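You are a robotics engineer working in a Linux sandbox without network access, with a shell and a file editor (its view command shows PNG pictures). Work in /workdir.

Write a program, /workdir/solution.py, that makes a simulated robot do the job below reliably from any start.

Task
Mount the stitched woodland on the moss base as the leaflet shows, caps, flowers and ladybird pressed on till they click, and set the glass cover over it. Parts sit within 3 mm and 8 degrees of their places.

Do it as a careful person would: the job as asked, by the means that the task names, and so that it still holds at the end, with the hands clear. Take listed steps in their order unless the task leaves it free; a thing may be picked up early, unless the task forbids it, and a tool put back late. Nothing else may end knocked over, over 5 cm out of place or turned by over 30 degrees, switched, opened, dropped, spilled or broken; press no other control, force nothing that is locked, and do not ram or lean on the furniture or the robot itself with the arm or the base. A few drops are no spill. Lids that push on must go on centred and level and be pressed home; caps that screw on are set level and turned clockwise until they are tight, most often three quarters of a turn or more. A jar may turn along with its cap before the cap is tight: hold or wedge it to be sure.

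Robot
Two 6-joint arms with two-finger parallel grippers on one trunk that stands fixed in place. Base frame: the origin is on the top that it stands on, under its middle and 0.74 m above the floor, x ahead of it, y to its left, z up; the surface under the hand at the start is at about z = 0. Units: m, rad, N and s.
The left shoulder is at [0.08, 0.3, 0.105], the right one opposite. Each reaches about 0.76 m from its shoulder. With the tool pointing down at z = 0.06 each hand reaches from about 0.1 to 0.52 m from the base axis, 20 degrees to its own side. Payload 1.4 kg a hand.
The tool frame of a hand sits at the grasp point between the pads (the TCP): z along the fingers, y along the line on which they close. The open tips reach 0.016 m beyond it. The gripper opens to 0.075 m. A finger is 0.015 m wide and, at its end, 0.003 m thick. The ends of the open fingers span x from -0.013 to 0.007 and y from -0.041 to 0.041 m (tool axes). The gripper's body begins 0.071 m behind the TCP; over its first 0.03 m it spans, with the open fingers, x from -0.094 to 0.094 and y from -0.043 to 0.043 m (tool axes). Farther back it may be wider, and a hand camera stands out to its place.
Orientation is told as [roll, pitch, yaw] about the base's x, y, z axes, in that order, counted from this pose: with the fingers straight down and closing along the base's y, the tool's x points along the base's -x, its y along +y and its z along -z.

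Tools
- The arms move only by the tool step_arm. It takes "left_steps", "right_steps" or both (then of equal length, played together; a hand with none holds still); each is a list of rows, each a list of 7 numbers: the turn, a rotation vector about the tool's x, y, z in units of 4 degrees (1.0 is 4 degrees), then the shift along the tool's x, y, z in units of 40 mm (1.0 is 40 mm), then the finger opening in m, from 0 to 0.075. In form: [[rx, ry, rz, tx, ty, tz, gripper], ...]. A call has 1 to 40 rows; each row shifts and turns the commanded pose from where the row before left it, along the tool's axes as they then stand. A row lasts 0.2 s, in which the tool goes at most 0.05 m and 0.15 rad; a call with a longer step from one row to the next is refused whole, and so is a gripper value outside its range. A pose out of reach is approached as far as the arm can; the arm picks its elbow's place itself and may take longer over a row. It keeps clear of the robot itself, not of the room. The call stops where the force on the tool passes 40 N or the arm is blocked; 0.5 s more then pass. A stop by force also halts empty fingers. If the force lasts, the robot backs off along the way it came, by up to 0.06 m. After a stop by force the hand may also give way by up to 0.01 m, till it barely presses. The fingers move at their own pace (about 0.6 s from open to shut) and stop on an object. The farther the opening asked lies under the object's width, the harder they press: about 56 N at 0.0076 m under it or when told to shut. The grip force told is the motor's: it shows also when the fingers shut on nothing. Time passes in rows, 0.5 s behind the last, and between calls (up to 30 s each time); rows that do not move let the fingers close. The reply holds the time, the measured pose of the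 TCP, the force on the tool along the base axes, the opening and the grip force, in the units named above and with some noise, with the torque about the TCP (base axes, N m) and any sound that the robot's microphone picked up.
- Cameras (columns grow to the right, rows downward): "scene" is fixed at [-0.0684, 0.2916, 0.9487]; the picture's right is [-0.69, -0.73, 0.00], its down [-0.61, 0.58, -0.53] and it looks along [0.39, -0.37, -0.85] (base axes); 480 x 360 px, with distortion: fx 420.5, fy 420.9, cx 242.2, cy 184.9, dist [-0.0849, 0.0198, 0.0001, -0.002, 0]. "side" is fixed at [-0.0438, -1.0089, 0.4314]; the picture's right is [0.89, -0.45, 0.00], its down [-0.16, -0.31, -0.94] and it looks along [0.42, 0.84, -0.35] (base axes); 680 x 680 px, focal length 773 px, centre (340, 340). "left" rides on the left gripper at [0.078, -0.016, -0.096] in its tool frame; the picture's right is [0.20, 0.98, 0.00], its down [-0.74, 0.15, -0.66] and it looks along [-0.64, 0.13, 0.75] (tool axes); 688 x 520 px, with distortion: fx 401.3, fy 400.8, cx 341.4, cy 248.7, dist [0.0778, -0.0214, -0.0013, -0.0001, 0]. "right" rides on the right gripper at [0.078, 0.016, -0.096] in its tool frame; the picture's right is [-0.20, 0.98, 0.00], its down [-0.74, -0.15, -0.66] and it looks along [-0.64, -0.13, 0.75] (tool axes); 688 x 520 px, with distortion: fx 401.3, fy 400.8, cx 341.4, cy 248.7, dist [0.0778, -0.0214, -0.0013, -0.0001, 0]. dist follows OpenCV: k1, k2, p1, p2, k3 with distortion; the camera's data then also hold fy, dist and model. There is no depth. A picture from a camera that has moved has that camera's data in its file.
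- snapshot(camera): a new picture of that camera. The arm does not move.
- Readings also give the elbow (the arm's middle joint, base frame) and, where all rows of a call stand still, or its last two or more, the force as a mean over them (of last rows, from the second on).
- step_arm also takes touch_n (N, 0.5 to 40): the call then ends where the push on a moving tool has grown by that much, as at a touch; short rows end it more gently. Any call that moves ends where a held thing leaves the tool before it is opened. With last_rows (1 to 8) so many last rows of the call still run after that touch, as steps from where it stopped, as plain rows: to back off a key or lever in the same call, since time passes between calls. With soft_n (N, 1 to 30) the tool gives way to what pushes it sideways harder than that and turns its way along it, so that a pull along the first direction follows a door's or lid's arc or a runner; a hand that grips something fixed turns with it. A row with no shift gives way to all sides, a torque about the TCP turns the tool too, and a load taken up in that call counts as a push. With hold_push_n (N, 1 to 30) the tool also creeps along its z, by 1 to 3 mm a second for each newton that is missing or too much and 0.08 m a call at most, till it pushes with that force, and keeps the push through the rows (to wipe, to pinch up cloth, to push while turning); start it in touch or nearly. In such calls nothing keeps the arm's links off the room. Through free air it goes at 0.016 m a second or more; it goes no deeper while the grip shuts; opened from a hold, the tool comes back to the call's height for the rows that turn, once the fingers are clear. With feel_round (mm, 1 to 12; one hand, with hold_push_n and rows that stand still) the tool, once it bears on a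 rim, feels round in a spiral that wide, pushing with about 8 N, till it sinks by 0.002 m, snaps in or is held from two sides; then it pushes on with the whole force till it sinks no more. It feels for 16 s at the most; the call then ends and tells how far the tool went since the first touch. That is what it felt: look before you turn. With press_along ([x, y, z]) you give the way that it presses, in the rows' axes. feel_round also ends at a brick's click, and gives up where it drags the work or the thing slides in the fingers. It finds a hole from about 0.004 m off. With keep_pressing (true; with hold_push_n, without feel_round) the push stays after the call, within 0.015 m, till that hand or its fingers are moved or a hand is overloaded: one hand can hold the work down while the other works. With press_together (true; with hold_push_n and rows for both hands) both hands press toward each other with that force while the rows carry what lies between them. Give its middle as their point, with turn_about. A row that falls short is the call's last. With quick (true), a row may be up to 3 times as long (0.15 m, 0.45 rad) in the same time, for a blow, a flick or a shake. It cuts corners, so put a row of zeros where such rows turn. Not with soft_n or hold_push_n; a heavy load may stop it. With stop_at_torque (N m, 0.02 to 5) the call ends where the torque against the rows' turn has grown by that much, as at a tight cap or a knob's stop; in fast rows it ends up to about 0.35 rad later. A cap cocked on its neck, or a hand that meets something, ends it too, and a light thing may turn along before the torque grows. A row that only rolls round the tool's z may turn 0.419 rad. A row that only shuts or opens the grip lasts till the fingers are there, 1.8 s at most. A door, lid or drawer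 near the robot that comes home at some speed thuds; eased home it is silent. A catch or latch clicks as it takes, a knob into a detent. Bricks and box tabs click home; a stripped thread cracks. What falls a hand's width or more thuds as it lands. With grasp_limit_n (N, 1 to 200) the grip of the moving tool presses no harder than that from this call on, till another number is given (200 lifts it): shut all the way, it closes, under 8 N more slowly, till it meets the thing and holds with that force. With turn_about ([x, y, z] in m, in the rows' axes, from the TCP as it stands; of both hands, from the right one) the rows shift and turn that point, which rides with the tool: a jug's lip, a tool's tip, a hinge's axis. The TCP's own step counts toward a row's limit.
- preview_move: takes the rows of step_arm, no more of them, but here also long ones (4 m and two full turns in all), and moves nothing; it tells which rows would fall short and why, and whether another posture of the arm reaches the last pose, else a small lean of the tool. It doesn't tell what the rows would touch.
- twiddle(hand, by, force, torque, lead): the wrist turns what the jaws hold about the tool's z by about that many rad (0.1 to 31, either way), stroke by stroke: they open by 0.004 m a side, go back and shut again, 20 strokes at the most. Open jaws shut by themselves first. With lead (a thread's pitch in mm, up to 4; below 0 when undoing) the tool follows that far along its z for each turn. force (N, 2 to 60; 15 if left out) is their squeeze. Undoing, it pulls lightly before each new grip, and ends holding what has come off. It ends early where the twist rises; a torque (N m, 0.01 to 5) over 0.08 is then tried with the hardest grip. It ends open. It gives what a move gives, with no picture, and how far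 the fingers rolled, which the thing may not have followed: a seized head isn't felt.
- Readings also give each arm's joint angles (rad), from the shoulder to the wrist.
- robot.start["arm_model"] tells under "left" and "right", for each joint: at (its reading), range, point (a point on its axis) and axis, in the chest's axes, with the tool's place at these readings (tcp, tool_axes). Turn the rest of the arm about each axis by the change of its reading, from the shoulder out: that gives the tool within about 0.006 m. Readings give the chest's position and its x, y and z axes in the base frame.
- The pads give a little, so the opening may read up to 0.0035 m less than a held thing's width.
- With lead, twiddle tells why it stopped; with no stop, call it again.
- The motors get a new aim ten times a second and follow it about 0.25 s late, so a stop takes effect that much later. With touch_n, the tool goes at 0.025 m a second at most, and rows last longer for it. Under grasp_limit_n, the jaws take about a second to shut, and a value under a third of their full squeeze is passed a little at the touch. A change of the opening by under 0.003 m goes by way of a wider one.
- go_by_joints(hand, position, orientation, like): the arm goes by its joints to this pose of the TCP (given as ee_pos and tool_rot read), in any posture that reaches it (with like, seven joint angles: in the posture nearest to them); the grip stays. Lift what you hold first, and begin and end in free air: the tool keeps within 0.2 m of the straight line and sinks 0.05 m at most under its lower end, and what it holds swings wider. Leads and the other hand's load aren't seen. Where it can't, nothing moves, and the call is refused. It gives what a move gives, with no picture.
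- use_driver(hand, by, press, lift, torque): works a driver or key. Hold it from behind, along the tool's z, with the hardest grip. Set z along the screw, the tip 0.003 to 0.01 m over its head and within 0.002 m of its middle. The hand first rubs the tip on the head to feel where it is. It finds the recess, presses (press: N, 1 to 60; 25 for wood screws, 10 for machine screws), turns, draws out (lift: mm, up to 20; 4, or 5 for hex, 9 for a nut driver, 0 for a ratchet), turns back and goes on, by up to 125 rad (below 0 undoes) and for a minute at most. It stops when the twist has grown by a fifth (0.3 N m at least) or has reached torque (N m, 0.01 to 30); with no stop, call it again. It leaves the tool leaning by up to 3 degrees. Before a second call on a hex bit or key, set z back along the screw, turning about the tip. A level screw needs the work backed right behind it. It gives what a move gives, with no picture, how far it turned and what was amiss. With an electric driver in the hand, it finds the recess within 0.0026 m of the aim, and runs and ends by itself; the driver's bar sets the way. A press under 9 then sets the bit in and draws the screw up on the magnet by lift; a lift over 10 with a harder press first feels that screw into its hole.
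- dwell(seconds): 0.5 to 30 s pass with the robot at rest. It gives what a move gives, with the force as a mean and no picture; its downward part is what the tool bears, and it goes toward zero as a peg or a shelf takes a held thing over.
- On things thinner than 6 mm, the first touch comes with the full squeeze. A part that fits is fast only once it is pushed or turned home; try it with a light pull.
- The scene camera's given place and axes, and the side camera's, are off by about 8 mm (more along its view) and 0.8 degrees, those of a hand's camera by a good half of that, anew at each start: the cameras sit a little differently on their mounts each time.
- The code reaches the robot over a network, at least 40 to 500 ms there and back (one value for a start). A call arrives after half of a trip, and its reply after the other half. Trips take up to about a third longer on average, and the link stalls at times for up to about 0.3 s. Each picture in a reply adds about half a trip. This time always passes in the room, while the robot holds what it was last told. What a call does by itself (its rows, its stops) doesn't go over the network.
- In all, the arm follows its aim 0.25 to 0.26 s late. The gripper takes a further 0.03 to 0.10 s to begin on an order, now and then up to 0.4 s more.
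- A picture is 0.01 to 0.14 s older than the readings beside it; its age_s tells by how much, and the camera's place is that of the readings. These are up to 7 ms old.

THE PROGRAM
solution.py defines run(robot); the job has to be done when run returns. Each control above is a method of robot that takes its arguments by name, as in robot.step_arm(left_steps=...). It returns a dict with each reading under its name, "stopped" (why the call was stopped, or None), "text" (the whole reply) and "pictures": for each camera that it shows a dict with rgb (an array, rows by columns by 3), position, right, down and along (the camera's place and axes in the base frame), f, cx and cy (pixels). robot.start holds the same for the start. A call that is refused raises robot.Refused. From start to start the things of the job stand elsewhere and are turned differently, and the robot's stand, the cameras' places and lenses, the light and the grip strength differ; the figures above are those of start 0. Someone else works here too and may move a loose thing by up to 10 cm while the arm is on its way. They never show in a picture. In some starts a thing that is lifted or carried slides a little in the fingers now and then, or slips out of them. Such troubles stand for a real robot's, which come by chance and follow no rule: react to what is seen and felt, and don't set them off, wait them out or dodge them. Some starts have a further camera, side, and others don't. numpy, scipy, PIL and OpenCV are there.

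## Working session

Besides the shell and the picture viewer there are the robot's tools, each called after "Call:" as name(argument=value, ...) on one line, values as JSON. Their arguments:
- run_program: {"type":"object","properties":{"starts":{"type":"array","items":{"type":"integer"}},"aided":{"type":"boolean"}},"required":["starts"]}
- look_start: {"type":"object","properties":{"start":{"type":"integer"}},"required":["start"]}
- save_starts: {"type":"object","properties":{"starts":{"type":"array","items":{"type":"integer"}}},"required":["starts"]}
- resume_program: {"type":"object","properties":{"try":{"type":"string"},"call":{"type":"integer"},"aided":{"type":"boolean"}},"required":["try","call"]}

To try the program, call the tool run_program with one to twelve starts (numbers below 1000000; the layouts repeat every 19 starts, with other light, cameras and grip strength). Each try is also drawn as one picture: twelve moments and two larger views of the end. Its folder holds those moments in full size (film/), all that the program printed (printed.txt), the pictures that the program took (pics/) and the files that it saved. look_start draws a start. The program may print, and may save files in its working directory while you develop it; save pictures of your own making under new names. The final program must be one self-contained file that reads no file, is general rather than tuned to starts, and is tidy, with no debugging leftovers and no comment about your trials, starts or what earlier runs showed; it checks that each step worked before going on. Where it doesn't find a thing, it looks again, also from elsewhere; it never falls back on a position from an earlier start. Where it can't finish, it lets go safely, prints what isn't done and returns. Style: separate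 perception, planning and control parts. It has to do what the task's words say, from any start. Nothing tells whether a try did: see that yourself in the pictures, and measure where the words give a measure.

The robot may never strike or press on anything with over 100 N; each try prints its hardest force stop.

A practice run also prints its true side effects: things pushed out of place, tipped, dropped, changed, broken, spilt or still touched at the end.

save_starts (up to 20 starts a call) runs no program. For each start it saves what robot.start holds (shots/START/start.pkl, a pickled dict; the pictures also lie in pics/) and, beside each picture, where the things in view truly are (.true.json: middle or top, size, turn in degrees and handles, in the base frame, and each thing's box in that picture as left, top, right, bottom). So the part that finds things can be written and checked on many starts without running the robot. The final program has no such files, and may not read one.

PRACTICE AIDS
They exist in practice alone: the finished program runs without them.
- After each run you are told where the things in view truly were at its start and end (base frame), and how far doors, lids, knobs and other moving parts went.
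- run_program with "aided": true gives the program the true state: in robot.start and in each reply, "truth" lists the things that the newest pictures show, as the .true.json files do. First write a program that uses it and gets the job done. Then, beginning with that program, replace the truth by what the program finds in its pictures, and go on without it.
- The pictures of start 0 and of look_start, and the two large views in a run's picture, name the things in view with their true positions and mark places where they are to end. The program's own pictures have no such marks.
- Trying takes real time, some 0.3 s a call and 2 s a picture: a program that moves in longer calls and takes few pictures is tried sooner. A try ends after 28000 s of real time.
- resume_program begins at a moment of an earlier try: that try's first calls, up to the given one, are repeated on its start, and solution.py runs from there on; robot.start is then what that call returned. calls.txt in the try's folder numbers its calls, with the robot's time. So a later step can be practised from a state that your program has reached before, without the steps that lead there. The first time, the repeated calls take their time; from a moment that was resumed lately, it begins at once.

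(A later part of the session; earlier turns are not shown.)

```bash
cd /workdir && awk '/def measure_load/,/def measure_cover/' src/75_watching.py; grep -n "OFFERED\|IN_HAND\|NEARLY_KNOWN\|CLOSE_AT_HAND" src/5*.py src/75*.py | head; sed -n '/^def fit_pose/,/^def [a-z_]*(/p' src/50_parts.py | head -70; grep -E "look|measure_load|close_on|did not" runs/031_start77/trace.txt | sed -n 1,16p | cut -c1-140; for s in 78 92; do echo == $s; awk '/missing/ {f=1} f' runs/031_start$s/trace.txt | grep -E "plan|measure_load.*T (tilt|\[.*tilt [0-9]{2})|close_on|PRINT| = F" | cut -c1-5,19-130 | sed 's/  */ /g;s/\[ /[/g' | head -34; done
```

```text
    def measure_load(self, hand, views):
        """Refits how the load lies in the hand, unless the views show it too poorly for that."""
        part, believed = hand.load, hand.tool @ hand.hold
        for view in views:
            view.doubt = 8.0 if len(views) > 1 and view.hand != hand.name else 0.1
        pose, score = fit_held(hand, views)
        needed = min(0.75 * hand.certainty, agreement(part.shape, views, believed) + 0.2)
        if score > max(needed, 0.2):
            hand.hold, hand.certainty = inverse(hand.tool) @ pose, score
        elif is_absent(part.shape, views, believed):
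            raise Slipped(f"the {part.name} has slipped in the {hand.name} hand")
        part.pose = hand.tool @ hand.hold

    def measure_cover(self, hand, view):
src/50_parts.py:8:NEARLY_KNOWN = np.array([4, 4, 0.6, 0.4, 0.4, 3])
src/50_parts.py:9:CLOSE_AT_HAND = np.array([5, 5, 2, 0.4, 0.4, 3])
src/50_parts.py:10:OFFERED = np.array([3, 3, 3, 0.5, 0.5, 0.5])
src/50_parts.py:11:IN_HAND = np.array([2.5, 1, 0.1, 1, 2.5, 1])         # along the tool's axes
src/50_parts.py:155:    other = fit_pose(shape, views, guess, CLOSE_AT_HAND)
src/50_parts.py:163:        seen = fit_pose(shape, views, pose, CLOSE_AT_HAND)
src/50_parts.py:185:        doubt = IN_HAND * np.repeat([1, 0.15 if squat else 1], 3) + bool(slide or swing)
src/75_watching.py:132:    def confirm(self, part, view, doubt=NEARLY_KNOWN):
def fit_pose(shape, views, guess, doubt, frame=None, reaches=(8, 4, 2, 2)):
    """The pose near the guess at which the shape's outline lies on the edges in the views.

    doubt is the spread of the guess along and about the axes of the frame, and reaches are how
    far (mm) edges are sought in each round.  Each view may be a little off as a whole, and its
    edges a little wide.
    """
    frame = shift(apply(guess, shape.middle)) if frame is None else frame
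    pose, axes, pivot = guess, frame[:3, :3], apply(inverse(guess), frame[:3, 3])
    stiffness = np.r_[doubt, np.ravel([(view.doubt, view.doubt, 0.25) for view in views])] ** -2.0
    for reach in reaches:
        middle = apply(pose, pivot)
        so_far = np.r_[(middle - frame[:3, 3]) @ axes / MM,
                       turn_vector(pose @ inverse(guess)) @ axes / DEG, np.zeros(3 * len(views))]
        slopes, misses, scales = [], [], []
        for k, view in enumerate(views):
            pixels = max(reach * MM * view.focal[0] / norm(middle - view.eye), 3)
            points, normals, miss = find_edges(view, shape, pose, pixels)
            found = ~np.isnan(miss)
            points, normals = apply(pose, points[found]), normals[found]
            moved = view.project(points[:, None] + np.eye(4, 3) * MM)
            gradient = np.einsum("nij,nj->ni", moved[:, :3] - moved[:, 3:], normals)
            slope = np.zeros((len(points), len(stiffness)))
            slope[:, :3] = gradient @ axes
            slope[:, 3:6] = np.cross(points - middle, gradient) @ axes * DEG / MM
            slope[:, 6 + 3 * k:9 + 3 * k] = np.c_[normals, np.ones(len(points))]
            slopes.append(slope)
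            misses.append(miss[found])
            scales.append(np.full(len(points), pixels / 7))
        slope, miss, scale = map(np.concatenate, (slopes, misses, scales))
        move = np.zeros(len(stiffness))
        for leniency in (3, 1.5, 1, 1):
            weighted = slope.T / (1 + ((miss - slope @ move) / (leniency * scale)) ** 2)
            move = np.linalg.solve(weighted @ slope + np.diag(stiffness),
                                   weighted @ miss - stiffness * so_far)
        pose = shift(axes @ move[:3] * MM) @ about(middle, turn(axes @ move[3:6] * DEG)) @ pose
    return pose


def agreement(shape, views, pose, lenient=False):
   9   24.4     5   look left #0
  14   32.9     6   look left #1
  14   32.9     6   > close_on ('left', 'short fern', '20/17/70')
  17   36.8     6   look left #2
  17   36.8     6   measure_load 0.75/0.75 hold [ 3.5 -1.   3.3] r[0.7 3.2 0.9]  T [ -42.5 -207.5  -31.5] tilt 94
  21   53.8     7   look right #3
  22   53.8     7   look left #4
  22   53.8     8   measure_load 0.44/0.44 hold [10.1 -8.2  4.1] r[ 1.2 -0.5  7.4]  T tilt 124
  23   58.1     8   > close_on ('right', 'short fern', '5/2/180')
  40   83.3     8    X close_on Lost the right hand did not get hold of the short fern
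  40   83.3     8   X hand_over Lost the right hand did not get hold of the short fern
  40   83.3     8  PRINT Setback: the right hand did not get hold of the short fern.
  40   83.3     8  > recover the right hand did not get hold of the short fern
  46  109.3     9   look right #5
  47  109.3     9   look left #6
  47  109.3     9   measure_load 0.34/0.34 hold [ 3.4 -3.7  4. ] r[0.7 0.6 5.5]  T [-161.7  -30.3   92.5] tilt 18
== 78
 6 plan tall fern cost 9.4 left 14/2/-125 pick takers
 11 > close_on ('left', 'tall fern', '14/2/-125')
 14 = F[1.1 0.4 0.3] w12.7
 16 measure_load 0.49/0.49 hold [0.9 1.1 2.1] r[-1. 0.1 -0.5] T tilt 93
 16 plan tall fern cost 6.6 left 14/1/-125 takers
 22 measure_load 0.30/0.49 hold [0.9 1.1 2.1] r[-1. 0.1 -0.5] T tilt 66
 23 > close_on ('right', 'tall fern', '5/36/-20')
 25 = F[-3.1 -0.6 -0.6] w4.3
 30 measure_load 0.61/0.61 hold [-0.8 -0.6 -0.2] r[0.9 1.3 -0.4] T tilt 66
 30 plan tall fern cost 1.8 right 5/36/-21 
 69 plan short fern cost 12.4 right 29/37/90 pick takers
 74 > close_on ('right', 'short fern', '29/37/90')
 79 = F[0.2 -0.4 0.8] w31.1
 81 measure_load 0.63/0.63 hold [-4.6 -0.7 4.5] r[-0. -3.8 -0.8] T [-4.6 92.8 -29.5] tilt 94
 81 plan short fern cost 6.7 right 29/41/94 takers
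 87 measure_load 0.52/0.52 hold [-4.6 -0.5 4.6] r[-0.2 -3.4 -0.5] T [8.7 59.9 92.5] tilt 48
 88 > close_on ('left', 'short fern', '5/48/-20')
 92 = F[-0.1 -0.2 0.3] w6.6
 97 measure_load 0.47/0.47 hold [2.3 -0.5 1.6] r[-1.3 -1.6 -1. ] T [9.7 56.9 90.5] tilt 50
 97 plan short fern cost 2.2 left 5/50/-18 
== 92
 95 plan tall fern cost inf None None 
 95 plan tall fern cost inf None None 
 95 plan tall fern cost inf None None 
 95 plan tall fern cost inf None None 
 95 plan tall fern cost inf None None 
 95 plan tall fern cost inf None None 
 95 plan tall fern cost inf None None 
 95 plan_aside tall fern cost inf None None 
 106 plan tall fern cost 7.5 left 20/15/90 pick takers
 111 > close_on ('left', 'tall fern', '20/15/90')
 115 = F[2.5 0.5 2.2] w19.1
 117 measure_load 0.58/0.58 hold [-1.9 0. 1.1] r[0.1 1.7 0.1] T tilt 93
 117 plan tall fern cost 6.0 left 20/16/88 takers
 122 measure_load 0.49/0.49 hold [-6.8 1. 7.5] r[0.4 -1.2 -1.5] T [-64.5 -28.9 100.5] tilt 52
 123 > close_on ('right', 'tall fern', '5/48/10')
 126 = F[-0.7 0.6 1. ] w4.3
 131 measure_load 0.45/0.45 hold [-0.1 -0.5 1. ] r[-0.3 0.5 -0.1] T [-64.5 -28.9 99.5] tilt 51
 131 plan tall fern cost 1.2 right 5/49/9 
 157 plan short fern cost 9.5 left 14/2/80 pick takers
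 166 > close_on ('left', 'short fern', '14/2/80')
 168 = F[-0.1 -1.2 0.4] w13.0
 170 measure_load 0.56/0.56 hold [-3.9 1.1 3. ] r[0.2 0.1 0.8] T [-149.2 -250.5 -25.5] tilt 88
 170 plan short fern cost 5.8 left 14/6/80 takers
 176 measure_load 0.43/0.43 hold [-0.2 -1.4 3.4] r[0.9 6.8 2.5] T [-155.8 -30.8 113.5] tilt 64
 177 > close_on ('right', 'short fern', '5/36/0')
 178 = F[-1.6 4.7 1.3] w4.3
 183 measure_load 0.65/0.65 hold [-2.9 -0.2 -0.9] r[-0.2 -2.5 -0.5] T [-154.9 -31.9 112.5] tilt 62
 183 plan short fern cost 1.0 right 5/35/3 
```

```bash
cd /workdir && sed -n 120,215p src/50_parts.py; cat ov.py | head -40; grep -n "measure_load" traces.py | cut -c1-400; grep -n "def hs\|def ho" -A4 traces.py | cut -c1-300
```

```text
def agreement(shape, views, pose, lenient=False):
    """The share of the shape's outline that lies on edges in the views, from 0 to 1.

    If lenient, each view may show the shape some millimetres aside.
    """
    misses = []
    for view in views:
        seen = fit_pose(shape, [view], pose, PLAY, reaches=(7, 3, 2)) if lenient else pose
        reach = max(shape.roughness * view.focal[0] / norm(seen[:3, 3] - view.eye), 4)
        misses += list(find_edges(view, shape, seen, reach)[2] / reach)
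    return np.nansum(1 - np.square(misses)) / (len(misses) + 5)


def is_absent(shape, views, pose):
    """Whether the views show mostly background where the shape should be.

    A fern is easily taken for the moss behind it, and the end of a peg for the holder.
    """
    points = apply(pose, shape.balls[:, :3])
    seen = np.array([view.material_at(view.project(points)) for view in views])
    end_on = unit(apply(inverse(pose), [view.eye for view in views]))[:, 2:] < -0.9
    background = seen < np.where(end_on, HOLDER, BASE if shape.kind == "fern" else ROBOT)
    return np.mean(background) > 0.5 * np.mean(seen != ROBOT) + 0.1


def is_screened(shape, view, pose):
    """Whether something that is not of the kit hides the place of a resting shape."""
    return np.mean(view.material_at(view.project(apply(pose, shape.balls[:, :3]))) == OTHER) > 0.3


def is_reversed(shape, views, pose):
    """Whether a lying rod fits the views clearly better with its ends exchanged."""
    if shape.kind not in ("stalk", "stem") or abs(pose[2, 2]) > 0.5:
        return False
    guess = about(apply(pose, shape.middle + 2.5 * MM * Z), turn_z(np.pi)) @ pose
    other = fit_pose(shape, views, guess, CLOSE_AT_HAND)
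    return agreement(shape, views, other) > agreement(shape, views, pose) + 0.04


def mistaken_for(scene, part, views, pose):
    """A loose rod of another length that fits the views clearly better than this one; or None."""
    def score(other):
        shape = scene.exposed(other.shape, pose)
        seen = fit_pose(shape, views, pose, CLOSE_AT_HAND)
        return agreement(shape, views, seen) + 0.15 * (other is part)

    if part.shape.kind not in ("stalk", "stem"):
        return None
    best = max((other for other in scene.parts
                if other.shape.kind == part.shape.kind and not other.mounted), key=score)
    return None if best is part else best


def fit_held(hand, views):
    """The pose of a hand's load, which may have slid or swung round, and its agreement.

    The outline of a squat part hardly shows how it is turned, nor does one view of a fern, so
    that takes strong evidence.
    """
    shape, tool, fits = hand.load.shape, hand.tool, []
    squat, pads, reaches = shape.height < 0.044, tool @ shift(PADS), (6, 3, 1.5, 1.5)
    is_faint = shape.kind == "fern" and len(views) == 1
    swings = DEG * np.array([0] if squat else [0, -12, 12, -25, 25, -45, 45, -70, 70])
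    for slide, swing in itertools.product([0] if squat else [0, 8 * MM], swings):
        guess = shift(-Z * slide) @ tool @ about(PADS, turn_y(swing)) @ hand.hold
        doubt = IN_HAND * np.repeat([1, 0.15 if squat else 1], 3) + bool(slide or swing)
        pose = fit_pose(shape, views, guess, doubt, pads, reaches)
        score = agreement(shape, views, pose)
        fits.append((pose, score - 0.12 * bool(slide or swing) - 0.05 * abs(swing)))
        if fits[-1][1] > 0.5:
            break
        if is_faint:
            del fits[1:]
    if squat:
        pose = fit_pose(shape, views, tool @ hand.hold, TIPPED, pads, reaches)
        fits.append((pose, agreement(shape, views, pose) - (0.23 if shape.is_round else 0.09)))
    return max(fits, key=lambda fit: fit[1])


def clearest_views(views, shape, pose, count):
    """The views that show a place best, from directions that differ."""
    probes = apply(pose, shape.balls[:, :3])
    if shape.kind == "cover":
        probes = apply(pose, shape.corners[:24])
    lines = np.array([view.eye for view in views]) - probes.mean(0)
    worth = np.array([np.mean(view.material_at(view.project(probes)) != ROBOT) ** 2
                      for view in views]) / norm(lines, axis=1)
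    chosen = []
    while len(chosen) < count and worth.max() > 0.05:
        best = worth.argmax()
        chosen.append(views[best])
        worth *= np.minimum(0.4 + angle_between(lines, lines[best]), 1)
        worth[best] = 0
    return chosen


from dev0 import *
sys.path.insert(0,'/workdir/nn')
from mont import mont
PAL=np.array([[60,60,60],[200,180,140],[110,70,50],[120,190,60],[0,0,0],[0,255,255],[255,200,0],[255,0,255],[255,255,255],[0,255,0],[0,90,90],[0,120,0],[170,255,80],[255,140,0],[90,0,120],[200,90,90],[150,150,255],[255,0,0],[150,60,0],[255,255,0],[255,100,160],[0,200,150],[220,220,255],[0,0,255],[130,130,130],[30,30,90]]+[[255,120,120]]*230,np.uint8)
def tile(v,shape,pose,S=200,seg=True,lines=True,half=None):
    rgb=v.rgb if v.rgb is not None and v.rgb.size else cv2.imread(v.file)[...,::-1]
    px=v.project(apply(pose,shape.corners));c=(px.min(0)+px.max(0))/2;h=half or max(np.ptp(px,axis=0).max()*.62,14);z=S/2/h
    M=np.array([[z,0,S/2-z*c[0]],[0,z,S/2-z*c[1]]]);out=[]
    P,pix,n,m=outline(v,shape,pose)
    for im in [rgb]+([PAL[v.labels].repeat(2,0).repeat(2,1)] if seg else []):
        t=cv2.warpAffine(np.ascontiguousarray(im[...,::-1]),M,(S,S),flags=cv2.INTER_CUBIC if im is rgb else cv2.INTER_NEAREST)
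        if lines:
          for p,nn in zip(pix,n):
            a=p*z+M[:,2];cv2.line(t,tuple(np.rint(a).astype(int)),tuple(np.rint(a).astype(int)),(255,255,0) if im is rgb else (255,0,0))
        out.append(t)
    return np.vstack(out)
16:noted(Watcher,'measure_load',lambda r,s,h,v:'%.2f/%.2f hold %s %s %s'%(ST['fh'],h.certainty,hg(h),off(s.arms.of[h]),truth_of(s.scene,h.load)))
```

```bash
cd /workdir && python3 build.py final && diff tmp/final_r30.py solution.py; awk 'length>100' src/[0-9]*.py | wc -l; rm -f STOP; timeout 300 python3 dry.py 72 2>&1 | tail -3; rm -f STOP; cmp sol.py solution.py; cp solution.py tmp/final_r33.py; cp -r src src_r33
```

```text
1913a1914,1915
> LIFTING_REACH = 0.57                 # up to which an arm lifts a weight well
> STEADY_REACH = 0.43                  # up to which it can also guide the weight finely
1996a1999,2008
> def stretch(hand, pose):
>     """How far out from the hand's shoulder the pose is."""
>     return norm((pose[:3, 3] - swivel_point(hand.side))[:2])
> 
> 
> def sag_cost(hand, shape, pose, reach):
>     """How badly the arm sags under the shape's weight at a pose that lies beyond the reach."""
>     return 45 * shape.weight * max(stretch(hand, pose) - reach, 0)
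> 
> 
2260,2262c2272,2274
<         grips = [grip] if grip else self.grips
<         return (self.costs(hand, self.scene.seat(self.part), grips)
<                 + [grip.mounting_cost for grip in grips])
---
>         grips, seat = [grip] if grip else self.grips, self.scene.seat(self.part)
>         return (self.costs(hand, seat, grips) + [grip.mounting_cost for grip in grips]
>                 + sag_cost(hand, self.part.shape, seat, STEADY_REACH))
2276,2277c2288,2290
<             routes += [Route(pick.cost + self.rng.uniform(0, 0.5 * part.failures), hand, grip, pick)
<                        for grip, pick in zip(self.grips, picks) if pick.cost < np.inf]
---
>             costs = costs_of(picks) + sag_cost(hand, part.shape, part.pose, LIFTING_REACH)
>             routes += [Route(cost + self.rng.uniform(0, 0.5 * part.failures), hand, grip, pick)
>                        for cost, grip, pick in zip(costs, self.grips, picks) if cost < np.inf]
2349c2362
<         is_far = norm((pick.tool[:3, 3] - swivel_point(route.hand.side))[:2]) > FAR_PICK
---
>         is_far = stretch(route.hand, pick.tool) > FAR_PICK
0

cpu 27 views 74 rss 304
sim 397 s, 158 calls, 74 pics, cpu 27, wall est 11 min
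```

Call:
run_program(starts=[101,102,103,104,105,106,107,108,109,110,111,112])

```text
start 101: the program ran to its end; ended at 1620 s after 761 calls; force stops 0; side effects: none; picture: runs/033_start101/film.png
truly, at the start (base frame, m): moss base middle [0.316, -0.13, 0.017], turned -90.0 degrees; stitched snail middle [0.191, 0.027, 0.007], turned -93.0 degrees; stitched acorn middle [0.272, 0.005, 0.021], turned 35.0 degrees; stitched acorn middle [0.52, 0.315, 0.021], turned 171.0 degrees; tall fern middle [0.403, 0.372, 0.005], turned 147.0 degrees; short fern middle [0.292, 0.349, 0.005], turned 97.0 degrees; short toadstool stalk middle [0.12, -0.055, 0.023], turned 130.0 degrees; medium toadstool stalk middle [0.14, 0.137, 0.033], turned 28.0 degrees; tall toadstool stalk middle [0.421, 0.19, 0.05], turned -90.0 degrees; short flower stem middle [0.365, 0.004, 0.027], turned 130.0 degrees; tall flower stem middle [0.421, 0.12, 0.046], turned -90.0 degrees; glass cover middle [0.182, -0.515, 0.091], turned -3.0 degrees; toadstool cap middle [0.459, -0.161, 0.009], turned -4.0 degrees; toadstool cap middle [0.339, -0.378, 0.01], turned -78.0 degrees; toadstool cap middle [0.151, -0.321, 0.014], turned 106.0 degrees; flower head middle [0.48, 0.206, 0.009], turned 115.0 degrees
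truly, at the end (base frame, m): moss base middle [0.316, -0.13, 0.017], turned -90.0 degrees; stitched snail middle [0.256, -0.122, 0.041], turned -90.0 degrees; stitched acorn middle [0.262, -0.174, 0.043], turned -51.0 degrees; stitched acorn middle [0.295, -0.109, 0.043], turned -32.0 degrees; tall fern middle [0.368, -0.088, 0.073], turned -90.0 degrees; short fern middle [0.36, -0.178, 0.064], turned -90.0 degrees; short toadstool stalk middle [0.296, -0.15, 0.045], turned 47.0 degrees; medium toadstool stalk middle [0.324, -0.082, 0.055], turned -161.0 degrees; tall toadstool stalk middle [0.348, -0.133, 0.066], turned -126.0 degrees; short flower stem middle [0.274, -0.076, 0.049], turned 118.0 degrees; tall flower stem middle [0.313, -0.192, 0.062], turned 10.0 degrees; glass cover middle [0.315, -0.131, 0.109], turned 137.0 degrees; toadstool cap middle [0.296, -0.15, 0.069], turned -130.0 degrees; toadstool cap middle [0.324, -0.082, 0.09], turned -22.0 degrees; toadstool cap middle [0.348, -0.133, 0.116], turned -45.0 degrees; flower head middle [0.274, -0.076, 0.077], turned -130.0 degrees
Setback: the cover is not where it was.
The woodland is mounted and covered.

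start 102: the program ran to its end; ended at 1677 s after 812 calls; force stops 0; side effects: none; picture: runs/033_start102/film.png
truly, at the start (base frame, m): moss base middle [0.301, -0.058, 0.017], turned -84.0 degrees; stitched snail middle [0.188, 0.332, 0.007], turned 111.0 degrees; stitched acorn middle [0.093, 0.031, 0.021], turned 144.0 degrees; stitched acorn middle [0.145, 0.345, 0.01], turned -126.0 degrees; tall fern middle [0.569, 0.261, 0.005], turned -14.0 degrees; short fern middle [0.191, 0.248, 0.005], turned -36.0 degrees; short toadstool stalk middle [0.234, 0.43, 0.023], turned -50.0 degrees; medium toadstool stalk middle [0.263, 0.093, 0.033], turned -47.0 degrees; tall toadstool stalk middle [0.421, 0.29, 0.05], turned -90.0 degrees; short flower stem middle [0.153, 0.374, 0.027], turned 55.0 degrees; tall flower stem middle [0.421, 0.22, 0.046], turned -90.0 degrees; glass cover middle [0.263, -0.444, 0.091], turned 88.0 degrees; toadstool cap middle [0.159, -0.218, 0.009], turned 176.0 degrees; toadstool cap middle [0.447, -0.254, 0.01], turned -91.0 degrees; toadstool cap middle [0.078, -0.15, 0.014], turned 97.0 degrees; flower head middle [0.14, 0.267, 0.009], turned 106.0 degrees
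truly, at the end (base frame, m): moss base middle [0.301, -0.058, 0.017], turned -84.0 degrees; stitched snail middle [0.241, -0.056, 0.041], turned -84.0 degrees; stitched acorn middle [0.278, -0.04, 0.043], turned -40.0 degrees; stitched acorn middle [0.252, -0.108, 0.043], turned -160.0 degrees; tall fern middle [0.348, -0.011, 0.073], turned 97.0 degrees; short fern middle [0.35, -0.101, 0.064], turned -83.0 degrees; short toadstool stalk middle [0.284, -0.08, 0.045], turned 6.0 degrees; medium toadstool stalk middle [0.304, -0.01, 0.055], turned -57.0 degrees; tall toadstool stalk middle [0.333, -0.058, 0.066], turned -135.0 degrees; short flower stem middle [0.254, -0.009, 0.049], turned 173.0 degrees; tall flower stem middle [0.305, -0.12, 0.062], turned -152.0 degrees; glass cover middle [0.3, -0.06, 0.109], turned 150.0 degrees; toadstool cap middle [0.284, -0.08, 0.069], turned -2.0 degrees; toadstool cap middle [0.304, -0.01, 0.09], turned 9.0 degrees; toadstool cap middle [0.333, -0.058, 0.116], turned -174.0 degrees; flower head middle [0.254, -0.009, 0.077], turned -67.0 degrees
Setback: the right hand came down on something by the white flower.
Setback: the right hand came down on something by the white flower.
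Setback: the white flower has slipped in the right hand.
Setback: stopped in row 3 (right hand): the held thing left the tool; the commanded pose is now the measured one.
Setback: the white flower has dropped out of the right hand.
Setback: the cover is not where it was.
Setback: stopped in row 17 (right hand): the held thing left the tool; the commanded pose is now the measured one.
Setback: the cover has dropped out of the right hand.
The woodland is mounted and covered.

start 103: the program ran to its end; ended at 1346 s after 692 calls; force stops 2, the hardest at 40 N; side effects: none; picture: runs/033_start103/film.png
truly, at the start (base frame, m): moss base middle [0.339, -0.061, 0.017], turned -89.0 degrees; stitched snail middle [0.397, 0.44, 0.018], turned -139.0 degrees; stitched acorn middle [0.162, 0.385, 0.021], turned 140.0 degrees; stitched acorn middle [0.579, 0.248, 0.021], turned 16.0 degrees; tall fern middle [0.243, 0.106, 0.005], turned 93.0 degrees; short fern middle [0.464, 0.17, 0.005], turned 14.0 degrees; short toadstool stalk middle [0.505, 0.288, 0.023], turned -146.0 degrees; medium toadstool stalk middle [0.457, 0.436, 0.033], turned 24.0 degrees; tall toadstool stalk middle [0.411, 0.295, 0.05], turned -89.0 degrees; short flower stem middle [0.175, 0.006, 0.027], turned 164.0 degrees; tall flower stem middle [0.412, 0.225, 0.046], turned -89.0 degrees; glass cover middle [0.256, -0.43, 0.091], turned -95.0 degrees; toadstool cap middle [0.445, -0.362, 0.009], turned -42.0 degrees; toadstool cap middle [0.43, -0.219, 0.01], turned -77.0 degrees; toadstool cap middle [0.235, -0.244, 0.014], turned -111.0 degrees; flower head middle [0.477, 0.238, 0.009], turned -84.0 degrees
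truly, at the end (base frame, m): moss base middle [0.338, -0.061, 0.017], turned -90.0 degrees; stitched snail middle [0.278, -0.053, 0.041], turned -90.0 degrees; stitched acorn middle [0.317, -0.04, 0.043], turned 1.0 degrees; stitched acorn middle [0.285, -0.106, 0.043], turned -103.0 degrees; tall fern middle [0.39, -0.019, 0.073], turned 90.0 degrees; short fern middle [0.383, -0.109, 0.064], turned -90.0 degrees; short toadstool stalk middle [0.319, -0.081, 0.045], turned 143.0 degrees; medium toadstool stalk middle [0.346, -0.013, 0.055], turned -24.0 degrees; tall toadstool stalk middle [0.37, -0.064, 0.066], turned -146.0 degrees; short flower stem middle [0.296, -0.007, 0.049], turned -174.0 degrees; tall flower stem middle [0.336, -0.123, 0.062], turned -134.0 degrees; glass cover middle [0.338, -0.063, 0.109], turned 6.0 degrees; toadstool cap middle [0.319, -0.081, 0.069], turned 13.0 degrees; toadstool cap middle [0.346, -0.013, 0.09], turned 180.0 degrees; toadstool cap middle [0.37, -0.064, 0.116], turned -83.0 degrees; flower head middle [0.296, -0.007, 0.077], turned 21.0 degrees
The woodland is mounted and covered.

start 104: the program ran to its end; ended at 1402 s after 726 calls; force stops 0; side effects: none; picture: runs/033_start104/film.png
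truly, at the start (base frame, m): moss base middle [0.292, -0.145, 0.017], turned -96.0 degrees; stitched snail middle [0.425, 0.323, 0.018], turned -157.0 degrees; stitched acorn middle [0.482, 0.153, 0.021], turned 179.0 degrees; stitched acorn middle [0.195, 0.325, 0.021], turned 131.0 degrees; tall fern middle [0.141, 0.245, 0.005], turned -82.0 degrees; short fern middle [0.33, 0.324, 0.005], turned -106.0 degrees; short toadstool stalk middle [0.557, 0.113, 0.023], turned -77.0 degrees; medium toadstool stalk middle [0.141, 0.303, 0.033], turned -2.0 degrees; tall toadstool stalk middle [0.409, 0.189, 0.05], turned -87.0 degrees; short flower stem middle [0.138, -0.167, 0.027], turned 74.0 degrees; tall flower stem middle [0.413, 0.119, 0.046], turned -87.0 degrees; glass cover middle [0.226, -0.484, 0.091], turned 81.0 degrees; toadstool cap middle [0.463, -0.375, 0.009], turned -156.0 degrees; toadstool cap middle [0.379, -0.339, 0.01], turned -87.0 degrees; toadstool cap middle [0.25, -0.313, 0.014], turned -62.0 degrees; flower head middle [0.469, 0.035, 0.009], turned 80.0 degrees
truly, at the end (base frame, m): moss base middle [0.292, -0.145, 0.017], turned -96.0 degrees; stitched snail middle [0.233, -0.131, 0.041], turned 83.0 degrees; stitched acorn middle [0.273, -0.122, 0.043], turned 154.0 degrees; stitched acorn middle [0.233, -0.183, 0.043], turned -20.0 degrees; tall fern middle [0.348, -0.109, 0.073], turned 84.0 degrees; short fern middle [0.33, -0.198, 0.064], turned -95.0 degrees; short toadstool stalk middle [0.27, -0.163, 0.045], turned -66.0 degrees; medium toadstool stalk middle [0.305, -0.098, 0.055], turned 13.0 degrees; tall toadstool stalk middle [0.323, -0.152, 0.066], turned -135.0 degrees; short flower stem middle [0.255, -0.087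, 0.049], turned 161.0 degrees; tall flower stem middle [0.282, -0.206, 0.062], turned -146.0 degrees; glass cover middle [0.291, -0.146, 0.109], turned -170.0 degrees; toadstool cap middle [0.27, -0.163, 0.069], turned 103.0 degrees; toadstool cap middle [0.305, -0.098, 0.09], turned -35.0 degrees; toadstool cap middle [0.323, -0.152, 0.116], turned -124.0 degrees; flower head middle [0.256, -0.087, 0.077], turned 23.0 degrees
The woodland is mounted and covered.

start 105: the program ran to its end; ended at 1329 s after 664 calls; force stops 0; side effects: none; picture: runs/033_start105/film.png
truly, at the start (base frame, m): moss base middle [0.33, -0.129, 0.017], turned -87.0 degrees; stitched snail middle [0.154, 0.302, 0.018], turned 179.0 degrees; stitched acorn middle [0.06, 0.086, 0.021], turned -13.0 degrees; stitched acorn middle [0.112, 0.097, 0.021], turned 168.0 degrees; tall fern middle [0.508, 0.25, 0.005], turned 29.0 degrees; short fern middle [0.559, 0.132, 0.005], turned 21.0 degrees; short toadstool stalk middle [0.153, 0.117, 0.023], turned 151.0 degrees; medium toadstool stalk middle [0.316, 0.326, 0.033], turned 94.0 degrees; tall toadstool stalk middle [0.421, 0.19, 0.05], turned -90.0 degrees; short flower stem middle [0.129, 0.256, 0.027], turned 49.0 degrees; tall flower stem middle [0.421, 0.12, 0.046], turned -90.0 degrees; glass cover middle [0.44, -0.483, 0.091], turned 0.0 degrees; toadstool cap middle [0.175, -0.393, 0.009], turned -63.0 degrees; toadstool cap middle [0.156, -0.217, 0.01], turned 99.0 degrees; toadstool cap middle [0.255, -0.323, 0.014], turned 111.0 degrees; flower head middle [0.147, -0.066, 0.009], turned 15.0 degrees
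truly, at the end (base frame, m): moss base middle [0.329, -0.129, 0.017], turned -87.0 degrees; stitched snail middle [0.269, -0.124, 0.041], turned -87.0 degrees; stitched acorn middle [0.308, -0.109, 0.043], turned 128.0 degrees; stitched acorn middle [0.278, -0.175, 0.043], turned 99.0 degrees; tall fern middle [0.379, -0.084, 0.073], turned 94.0 degrees; short fern middle [0.376, -0.175, 0.064], turned -88.0 degrees; short toadstool stalk middle [0.311, -0.15, 0.045], turned 126.0 degrees; medium toadstool stalk middle [0.335, -0.081, 0.055], turned -101.0 degrees; tall toadstool stalk middle [0.362, -0.13, 0.066], turned -128.0 degrees; short flower stem middle [0.285, -0.077, 0.049], turned -108.0 degrees; tall flower stem middle [0.329, -0.191, 0.062], turned -114.0 degrees; glass cover middle [0.33, -0.13, 0.109], turned 72.0 degrees; toadstool cap middle [0.311, -0.15, 0.069], turned 178.0 degrees; toadstool cap middle [0.335, -0.081, 0.09], turned -94.0 degrees; toadstool cap middle [0.362, -0.13, 0.116], turned 139.0 degrees; flower head middle [0.285, -0.077, 0.077], turned -160.0 degrees
The woodland is mounted and covered.

start 106: the program ran to its end; ended at 1442 s after 698 calls; force stops 0; side effects: none; picture: runs/033_start106/film.png
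truly, at the start (base frame, m): moss base middle [0.281, 0.363, 0.017], turned 15.0 degrees; stitched snail middle [0.079, 0.751, 0.018], turned 56.0 degrees; stitched acorn middle [0.448, 0.33, 0.021], turned -85.0 degrees; stitched acorn middle [0.058, 0.495, 0.021], turned -127.0 degrees; tall fern middle [0.611, 0.74, 0.005], turned -33.0 degrees; short fern middle [0.457, 0.399, 0.005], turned 121.0 degrees; short toadstool stalk middle [0.482, 0.536, 0.023], turned -175.0 degrees; medium toadstool stalk middle [0.512, 0.604, 0.033], turned 52.0 degrees; tall toadstool stalk middle [0.421, 0.69, 0.05], turned -90.0 degrees; short flower stem middle [0.162, 0.631, 0.027], turned 140.0 degrees; tall flower stem middle [0.421, 0.62, 0.046], turned -90.0 degrees; glass cover middle [0.443, -0.023, 0.091], turned -164.0 degrees; toadstool cap middle [0.278, -0.027, 0.009], turned 99.0 degrees; toadstool cap middle [0.161, 0.184, 0.01], turned -16.0 degrees; toadstool cap middle [0.468, 0.268, 0.014], turned -13.0 degrees; flower head middle [0.354, 0.618, 0.027], turned 48.0 degrees
truly, at the end (base frame, m): moss base middle [0.281, 0.363, 0.017], turned 14.0 degrees; stitched snail middle [0.289, 0.303, 0.041], turned 15.0 degrees; stitched acorn middle [0.266, 0.337, 0.043], turned 24.0 degrees; stitched acorn middle [0.337, 0.322, 0.043], turned -120.0 degrees; tall fern middle [0.227, 0.403, 0.073], turned -167.0 degrees; short fern middle [0.317, 0.417, 0.064], turned 14.0 degrees; short toadstool stalk middle [0.306, 0.348, 0.045], turned 34.0 degrees; medium toadstool stalk middle [0.233, 0.358, 0.055], turned -5.0 degrees; tall toadstool stalk middle [0.276, 0.395, 0.066], turned -89.0 degrees; short flower stem middle [0.24, 0.309, 0.049], turned -160.0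 degrees; tall flower stem middle [0.342, 0.375, 0.062], turned -108.0 degrees; glass cover middle [0.279, 0.363, 0.109], turned -84.0 degrees; toadstool cap middle [0.306, 0.348, 0.069], turned 140.0 degrees; toadstool cap middle [0.233, 0.358, 0.09], turned -167.0 degrees; toadstool cap middle [0.276, 0.395, 0.116], turned -114.0 degrees; flower head middle [0.24, 0.309, 0.077], turned 139.0 degrees
Setback: the tall fern did not come along with the fingers.
The woodland is mounted and covered.

start 107: the program ran to its end; ended at 1510 s after 733 calls; force stops 0; side effects: none; picture: runs/033_start107/film.png
truly, at the start (base frame, m): moss base middle [0.334, 0.266, 0.017], turned 170.0 degrees; stitched snail middle [0.556, 0.611, 0.018], turned -76.0 degrees; stitched acorn middle [0.278, 0.721, 0.01], turned 151.0 degrees; stitched acorn middle [0.603, 0.678, 0.021], turned 8.0 degrees; tall fern middle [0.074, 0.496, 0.005], turned 123.0 degrees; short fern middle [0.551, 0.531, 0.005], turned 174.0 degrees; short toadstool stalk middle [0.118, 0.597, 0.023], turned 100.0 degrees; medium toadstool stalk middle [0.125, 0.647, 0.033], turned -155.0 degrees; tall toadstool stalk middle [0.421, 0.59, 0.05], turned -90.0 degrees; short flower stem middle [0.155, 0.539, 0.027], turned -10.0 degrees; tall flower stem middle [0.421, 0.52, 0.046], turned -90.0 degrees; glass cover middle [0.45, -0.123, 0.091], turned -104.0 degrees; toadstool cap middle [0.429, 0.102, 0.009], turned 119.0 degrees; toadstool cap middle [0.31, 0.072, 0.01], turned -84.0 degrees; toadstool cap middle [0.229, 0.085, 0.014], turned 158.0 degrees; flower head middle [0.175, 0.716, 0.009], turned -111.0 degrees
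truly, at the end (base frame, m): moss base middle [0.334, 0.266, 0.017], turned 170.0 degrees; stitched snail middle [0.353, 0.323, 0.041], turned 169.0 degrees; stitched acorn middle [0.3, 0.326, 0.043], turned -13.0 degrees; stitched acorn middle [0.359, 0.282, 0.043], turned 17.0 degrees; tall fern middle [0.367, 0.207, 0.073], turned 169.0 degrees; short fern middle [0.279, 0.23, 0.064], turned 169.0 degrees; short toadstool stalk middle [0.318, 0.289, 0.045], turned 11.0 degrees; medium toadstool stalk middle [0.38, 0.249, 0.055], turned 84.0 degrees; tall toadstool stalk middle [0.326, 0.234, 0.066], turned -133.0 degrees; short flower stem middle [0.394, 0.297, 0.049], turned 89.0 degrees; tall flower stem middle [0.274, 0.279, 0.062], turned -122.0 degrees; glass cover middle [0.332, 0.266, 0.109], turned -23.0 degrees; toadstool cap middle [0.318, 0.289, 0.069], turned 138.0 degrees; toadstool cap middle [0.38, 0.249, 0.09], turned 147.0 degrees; toadstool cap middle [0.326, 0.234, 0.116], turned -21.0 degrees; flower head middle [0.394, 0.297, 0.077], turned 18.0 degrees
Setback: the white flower is not where it was.
The woodland is mounted and covered.

start 108: the program ran to its end; ended at 1371 s after 677 calls; force stops 0; side effects: none; picture: runs/033_start108/film.png
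truly, at the start (base frame, m): moss base middle [0.316, 0.27, 0.017], turned -90.0 degrees; stitched snail middle [0.214, 0.731, 0.018], turned 132.0 degrees; stitched acorn middle [0.061, 0.502, 0.021], turned -11.0 degrees; stitched acorn middle [0.473, 0.385, 0.021], turned 5.0 degrees; tall fern middle [0.161, 0.453, 0.005], turned -164.0 degrees; short fern middle [0.505, 0.639, 0.005], turned 59.0 degrees; short toadstool stalk middle [0.479, 0.44, 0.023], turned -126.0 degrees; medium toadstool stalk middle [0.449, 0.34, 0.033], turned 149.0 degrees; tall toadstool stalk middle [0.421, 0.59, 0.05], turned -90.0 degrees; short flower stem middle [0.022, 0.52, 0.027], turned -42.0 degrees; tall flower stem middle [0.421, 0.52, 0.046], turned -90.0 degrees; glass cover middle [0.202, -0.089, 0.091], turned 147.0 degrees; toadstool cap middle [0.502, -0.037, 0.009], turned -74.0 degrees; toadstool cap middle [0.407, 0.081, 0.01], turned -84.0 degrees; toadstool cap middle [0.116, 0.109, 0.014], turned -105.0 degrees; flower head middle [0.239, 0.64, 0.027], turned -52.0 degrees
truly, at the end (base frame, m): moss base middle [0.316, 0.27, 0.017], turned -90.0 degrees; stitched snail middle [0.256, 0.278, 0.041], turned -90.0 degrees; stitched acorn middle [0.262, 0.226, 0.043], turned -84.0 degrees; stitched acorn middle [0.295, 0.291, 0.043], turned -156.0 degrees; tall fern middle [0.368, 0.312, 0.073], turned 89.0 degrees; short fern middle [0.36, 0.222, 0.064], turned 92.0 degrees; short toadstool stalk middle [0.296, 0.25, 0.045], turned -177.0 degrees; medium toadstool stalk middle [0.324, 0.318, 0.055], turned 170.0 degrees; tall toadstool stalk middle [0.348, 0.267, 0.066], turned -144.0 degrees; short flower stem middle [0.274, 0.324, 0.049], turned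 -21.0 degrees; tall flower stem middle [0.313, 0.208, 0.062], turned -11.0 degrees; glass cover middle [0.314, 0.271, 0.109], turned -123.0 degrees; toadstool cap middle [0.296, 0.25, 0.069], turned -63.0 degrees; toadstool cap middle [0.324, 0.318, 0.09], turned 169.0 degrees; toadstool cap middle [0.348, 0.267, 0.116], turned 102.0 degrees; flower head middle [0.274, 0.324, 0.077], turned -96.0 degrees
The woodland is mounted and covered.

start 109: the program ran to its end; ended at 1369 s after 726 calls; force stops 1, the hardest at 40 N; side effects: none; picture: runs/033_start109/film.png
truly, at the start (base frame, m): moss base middle [0.355, -0.038, 0.017], turned -80.0 degrees; stitched snail middle [0.387, 0.431, 0.018], turned 37.0 degrees; stitched acorn middle [0.194, 0.021, 0.021], turned -124.0 degrees; stitched acorn middle [0.14, 0.054, 0.021], turned 24.0 degrees; tall fern middle [0.083, 0.156, 0.005], turned -61.0 degrees; short fern middle [0.601, 0.345, 0.005], turned 111.0 degrees; short toadstool stalk middle [0.173, 0.304, 0.023], turned 118.0 degrees; medium toadstool stalk middle [0.504, 0.284, 0.033], turned -84.0 degrees; tall toadstool stalk middle [0.421, 0.29, 0.05], turned -90.0 degrees; short flower stem middle [0.486, 0.14, 0.027], turned 139.0 degrees; tall flower stem middle [0.421, 0.22, 0.046], turned -90.0 degrees; glass cover middle [0.422, -0.39, 0.091], turned 28.0 degrees; toadstool cap middle [0.175, -0.095, 0.009], turned 28.0 degrees; toadstool cap middle [0.218, -0.337, 0.01], turned 22.0 degrees; toadstool cap middle [0.239, -0.22, 0.014], turned 82.0 degrees; flower head middle [0.209, 0.393, 0.011], turned -178.0 degrees
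truly, at the end (base frame, m): moss base middle [0.355, -0.038, 0.017], turned -80.0 degrees; stitched snail middle [0.294, -0.04, 0.041], turned -81.0 degrees; stitched acorn middle [0.309, -0.09, 0.043], turned -144.0 degrees; stitched acorn middle [0.331, -0.021, 0.043], turned -5.0 degrees; tall fern middle [0.399, 0.012, 0.073], turned 99.0 degrees; short fern middle [0.406, -0.078, 0.064], turned -81.0 degrees; short toadstool stalk middle [0.338, -0.061, 0.045], turned 125.0 degrees; medium toadstool stalk middle [0.355, 0.011, 0.055], turned -121.0 degrees; tall toadstool stalk middle [0.387, -0.035, 0.066], turned -140.0 degrees; short flower stem middle [0.304, 0.009, 0.049], turned 143.0 degrees; tall flower stem middle [0.362, -0.1, 0.062], turned -128.0 degrees; glass cover middle [0.354, -0.038, 0.109], turned 109.0 degrees; toadstool cap middle [0.338, -0.061, 0.069], turned 19.0 degrees; toadstool cap middle [0.355, 0.011, 0.09], turned 106.0 degrees; toadstool cap middle [0.387, -0.035, 0.116], turned -116.0 degrees; flower head middle [0.304, 0.008, 0.077], turned -85.0 degrees
Setback: the tall fern is not where it was.
The woodland is mounted and covered.

start 110: the program ran to its end; ended at 1835 s after 761 calls; force stops 0; side effects: none; picture: runs/033_start110/film.png
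truly, at the start (base frame, m): moss base middle [0.304, 0.152, 0.017], turned -89.0 degrees; stitched snail middle [0.113, 0.544, 0.018], turned -108.0 degrees; stitched acorn middle [0.136, 0.129, 0.021], turned -20.0 degrees; stitched acorn middle [0.176, 0.456, 0.021], turned 132.0 degrees; tall fern middle [0.507, 0.532, 0.005], turned -166.0 degrees; short fern middle [0.587, 0.588, 0.005], turned 15.0 degrees; short toadstool stalk middle [0.161, 0.214, 0.023], turned 60.0 degrees; medium toadstool stalk middle [0.54, 0.452, 0.033], turned -45.0 degrees; tall toadstool stalk middle [0.421, 0.49, 0.05], turned -90.0 degrees; short flower stem middle [0.158, 0.31, 0.027], turned -90.0 degrees; tall flower stem middle [0.421, 0.42, 0.046], turned -90.0 degrees; glass cover middle [0.405, -0.208, 0.091], turned -5.0 degrees; toadstool cap middle [0.051, 0.077, 0.009], turned 114.0 degrees; toadstool cap middle [0.105, -0.11, 0.01], turned -79.0 degrees; toadstool cap middle [0.235, -0.031, 0.014], turned -124.0 degrees; flower head middle [0.413, 0.583, 0.027], turned 156.0 degrees
truly, at the end (base frame, m): moss base middle [0.304, 0.152, 0.017], turned -89.0 degrees; stitched snail middle [0.244, 0.159, 0.041], turned -90.0 degrees; stitched acorn middle [0.283, 0.172, 0.043], turned -99.0 degrees; stitched acorn middle [0.251, 0.107, 0.043], turned 127.0 degrees; tall fern middle [0.355, 0.195, 0.073], turned -89.0 degrees; short fern middle [0.348, 0.104, 0.064], turned 91.0 degrees; short toadstool stalk middle [0.284, 0.132, 0.045], turned 79.0 degrees; medium toadstool stalk middle [0.311, 0.2, 0.055], turned -69.0 degrees; tall toadstool stalk middle [0.336, 0.149, 0.066], turned -135.0 degrees; short flower stem middle [0.261, 0.205, 0.049], turned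 -49.0 degrees; tall flower stem middle [0.302, 0.09, 0.062], turned -164.0 degrees; glass cover middle [0.306, 0.153, 0.109], turned 77.0 degrees; toadstool cap middle [0.284, 0.132, 0.069], turned -89.0 degrees; toadstool cap middle [0.311, 0.2, 0.09], turned 124.0 degrees; toadstool cap middle [0.336, 0.149, 0.116], turned 130.0 degrees; flower head middle [0.261, 0.205, 0.077], turned 99.0 degrees
Setback: the short fern does not sit in its place.
Setback: the blue flower is not where it was.
The woodland is mounted and covered.

start 111: the program ran to its end; ended at 2297 s after 1128 calls; force stops 0; side effects: none; picture: runs/033_start111/film.png
truly, at the start (base frame, m): moss base middle [0.313, -0.169, 0.017], turned -84.0 degrees; stitched snail middle [0.19, 0.182, 0.007], turned -58.0 degrees; stitched acorn middle [0.544, 0.178, 0.021], turned -115.0 degrees; stitched acorn middle [0.357, -0.013, 0.01], turned -178.0 degrees; tall fern middle [0.346, 0.319, 0.005], turned -113.0 degrees; short fern middle [0.092, -0.091, 0.005], turned -172.0 degrees; short toadstool stalk middle [0.455, 0.273, 0.028], turned 38.0 degrees; medium toadstool stalk middle [0.536, 0.24, 0.033], turned 105.0 degrees; tall toadstool stalk middle [0.421, 0.19, 0.05], turned -90.0 degrees; short flower stem middle [0.332, 0.361, 0.027], turned 31.0 degrees; tall flower stem middle [0.421, 0.12, 0.046], turned -90.0 degrees; glass cover middle [0.136, -0.489, 0.091], turned -110.0 degrees; toadstool cap middle [0.386, -0.347, 0.009], turned -85.0 degrees; toadstool cap middle [0.386, -0.45, 0.01], turned 139.0 degrees; toadstool cap middle [0.15, -0.318, 0.014], turned -1.0 degrees; flower head middle [0.152, 0.009, 0.009], turned 45.0 degrees
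truly, at the end (base frame, m): moss base middle [0.314, -0.169, 0.017], turned -84.0 degrees; stitched snail middle [0.253, -0.167, 0.041], turned -84.0 degrees; stitched acorn middle [0.291, -0.15, 0.043], turned -107.0 degrees; stitched acorn middle [0.264, -0.218, 0.043], turned -136.0 degrees; tall fern middle [0.361, -0.121, 0.073], turned 96.0 degrees; short fern middle [0.362, -0.212, 0.064], turned -84.0 degrees; short toadstool stalk middle [0.296, -0.191, 0.045], turned -22.0 degrees; medium toadstool stalk middle [0.317, -0.12, 0.055], turned 65.0 degrees; tall toadstool stalk middle [0.346, -0.168, 0.066], turned -132.0 degrees; short flower stem middle [0.266, -0.119, 0.049], turned -49.0 degrees; tall flower stem middle [0.317, -0.23, 0.062], turned -155.0 degrees; glass cover middle [0.312, -0.17, 0.109], turned 30.0 degrees; toadstool cap middle [0.296, -0.191, 0.069], turned 152.0 degrees; toadstool cap middle [0.317, -0.12, 0.09], turned 44.0 degrees; toadstool cap middle [0.346, -0.168, 0.116], turned -27.0 degrees; flower head middle [0.266, -0.119, 0.077], turned 8.0 degrees
Setback: the left hand did not get hold of the snail.
Setback: the left hand came down on something by the snail.
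Setback: the left hand did not get hold of the short fern.
Setback: the short fern did not go home.
Setback: the short fern did not go home.
Setback: the short fern is not where it was.
The woodland is mounted and covered.

start 112: the program ran to its end; ended at 1500 s after 649 calls; force stops 0; side effects: none; picture: runs/033_start112/film.png
truly, at the start (base frame, m): moss base middle [0.306, -0.052, 0.017], turned 89.0 degrees; stitched snail middle [0.626, 0.288, 0.018], turned 160.0 degrees; stitched acorn middle [0.428, 0.426, 0.021], turned 1.0 degrees; stitched acorn middle [0.126, 0.053, 0.021], turned -9.0 degrees; tall fern middle [0.498, 0.253, 0.005], turned -15.0 degrees; short fern middle [0.144, 0.182, 0.005], turned -54.0 degrees; short toadstool stalk middle [0.171, 0.319, 0.023], turned -178.0 degrees; medium toadstool stalk middle [0.468, 0.062, 0.033], turned -9.0 degrees; tall toadstool stalk middle [0.421, 0.29, 0.05], turned -90.0 degrees; short flower stem middle [0.44, -0.025, 0.027], turned 21.0 degrees; tall flower stem middle [0.421, 0.22, 0.046], turned -90.0 degrees; glass cover middle [0.26, -0.42, 0.091], turned 89.0 degrees; toadstool cap middle [0.458, -0.221, 0.009], turned -93.0 degrees; toadstool cap middle [0.425, -0.319, 0.01], turned -63.0 degrees; toadstool cap middle [0.263, -0.259, 0.014], turned 23.0 degrees; flower head middle [0.488, 0.385, 0.009], turned 143.0 degrees
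truly, at the end (base frame, m): moss base middle [0.305, -0.052, 0.017], turned 89.0 degrees; stitched snail middle [0.365, -0.06, 0.041], turned 88.0 degrees; stitched acorn middle [0.36, -0.008, 0.043], turned -77.0 degrees; stitched acorn middle [0.326, -0.073, 0.043], turned 152.0 degrees; tall fern middle [0.253, -0.093, 0.073], turned -90.0 degrees; short fern middle [0.262, -0.003, 0.064], turned 90.0 degrees; short toadstool stalk middle [0.326, -0.032, 0.045], turned -30.0 degrees; tall toadstool stalk middle [0.273, -0.048, 0.066], turned -157.0 degrees; short flower stem middle [0.347, -0.106, 0.049], turned 28.0 degrees; tall flower stem middle [0.309, 0.01, 0.062], turned -150.0 degrees; glass cover middle [0.304, -0.053, 0.109], turned 175.0 degrees; toadstool cap middle [0.326, -0.032, 0.069], turned 120.0 degrees; toadstool cap middle [0.297, -0.099, 0.09], turned 135.0 degrees; toadstool cap middle [0.273, -0.048, 0.116], turned 56.0 degrees; flower head middle [0.347, -0.106, 0.077], turned 88.0 degrees; flower head middle [0.309, 0.01, 0.103], turned 161.0 degrees
Setback: the yellow cap is not where it was.
The woodland is mounted and covered.
```

```bash
cd /workdir; grep -n -i "snail" src/[0-8]*.py src/90*.py | cut -c1-170; ls runs/033_start104/pics/*.png | xargs -n1 basename | sort -n | sed -n 36,85p | tr '\n' ' '; cat runs/033_start104/pics/$(ls runs/033_start104/pics | grep json | sort -n | sed -n 50p)
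```

```text
src/30_kit.py:16:             "collar", "dark frond", "light frond", "nut", "husk", "shell", "snail", "red", "brown",
src/30_kit.py:69:        return self.kind not in ("fern", "snail")
src/30_kit.py:88:        return MM * {"fern": 3, "knob": 3, "flower": 2, "snail": 2}.get(self.kind, 1.3)
src/30_kit.py:108:        tilts = {"fern": [0, 93], "snail": [0, 90, -90], "acorn": [0, 92], "stalk": [0, 93],
src/30_kit.py:116:        spins = {"fern": [0, 90], "snail": [0, 180]}.get(self.kind, [0])
src/30_kit.py:208:def snail_shape():
src/30_kit.py:209:    return Shape("snail", [
src/30_kit.py:211:        slab("snail", (-20, 0.5, 14), (-14, 2, 12), (-13, 4.5, 14.7), (-10, 2, 18), (0, 4, 12),
src/30_kit.py:262:            Part("snail", snail_shape(), 9),
src/40_views.py:9:                            ("light frond", "stem"), ("stem", "collar"), ("snail", "stalk")):
src/50_parts.py:252:    if shape.kind == "snail":
src/62_grips.py:56:        "snail": [(-2.5, 27, a, 13.4, 0, 0) for a in (0, 180)]
src/90_job.py:5:LEAFLET_STEPS = (("acorn", "snail"), ("stalk",), ("fern", "stem"), ("cap", "flower"),
087_left.png 090_left.png 092_left.png 099_right.png 105_right.png 108_left.png 113_left.png 119_left.png 121_left.png 123_left.png 132_left.png 134_left.png 136_left.png 147_left.png 153_left.png 156_left.png 162_left.png 165_left.png 168_left.png 174_left.png 176_left.png 178_left.png 189_left.png 192_left.png 202_left.png 205_left.png 212_left.png 217_left.png 220_left.png 225_left.png 228_left.png 230_left.png 234_left.png 237_left.png 239_left.png 249_left.png 252_left.png 258_left.png 261_left.png 272_left.png 275_left.png 282_left.png 287_left.png 290_left.png 293_left.png 297_left.png 299_left.png 301_left.png 307_left.png 309_left.png {"position": [0.2681, -0.1708, 0.1932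], "right": [-0.9123, 0.3901, 0.1245], "down": [0.392, 0.7444, 0.5406], "along": [0.1183, 0.542, -0.8321], "f": 401.3, "cx": 341.4, "cy": 248.7, "fy": 400.8, "dist": [0.0778, -0.0214, -0.0013, -0.0001, 0], "model": "radial", "age_s": 0.023}
```

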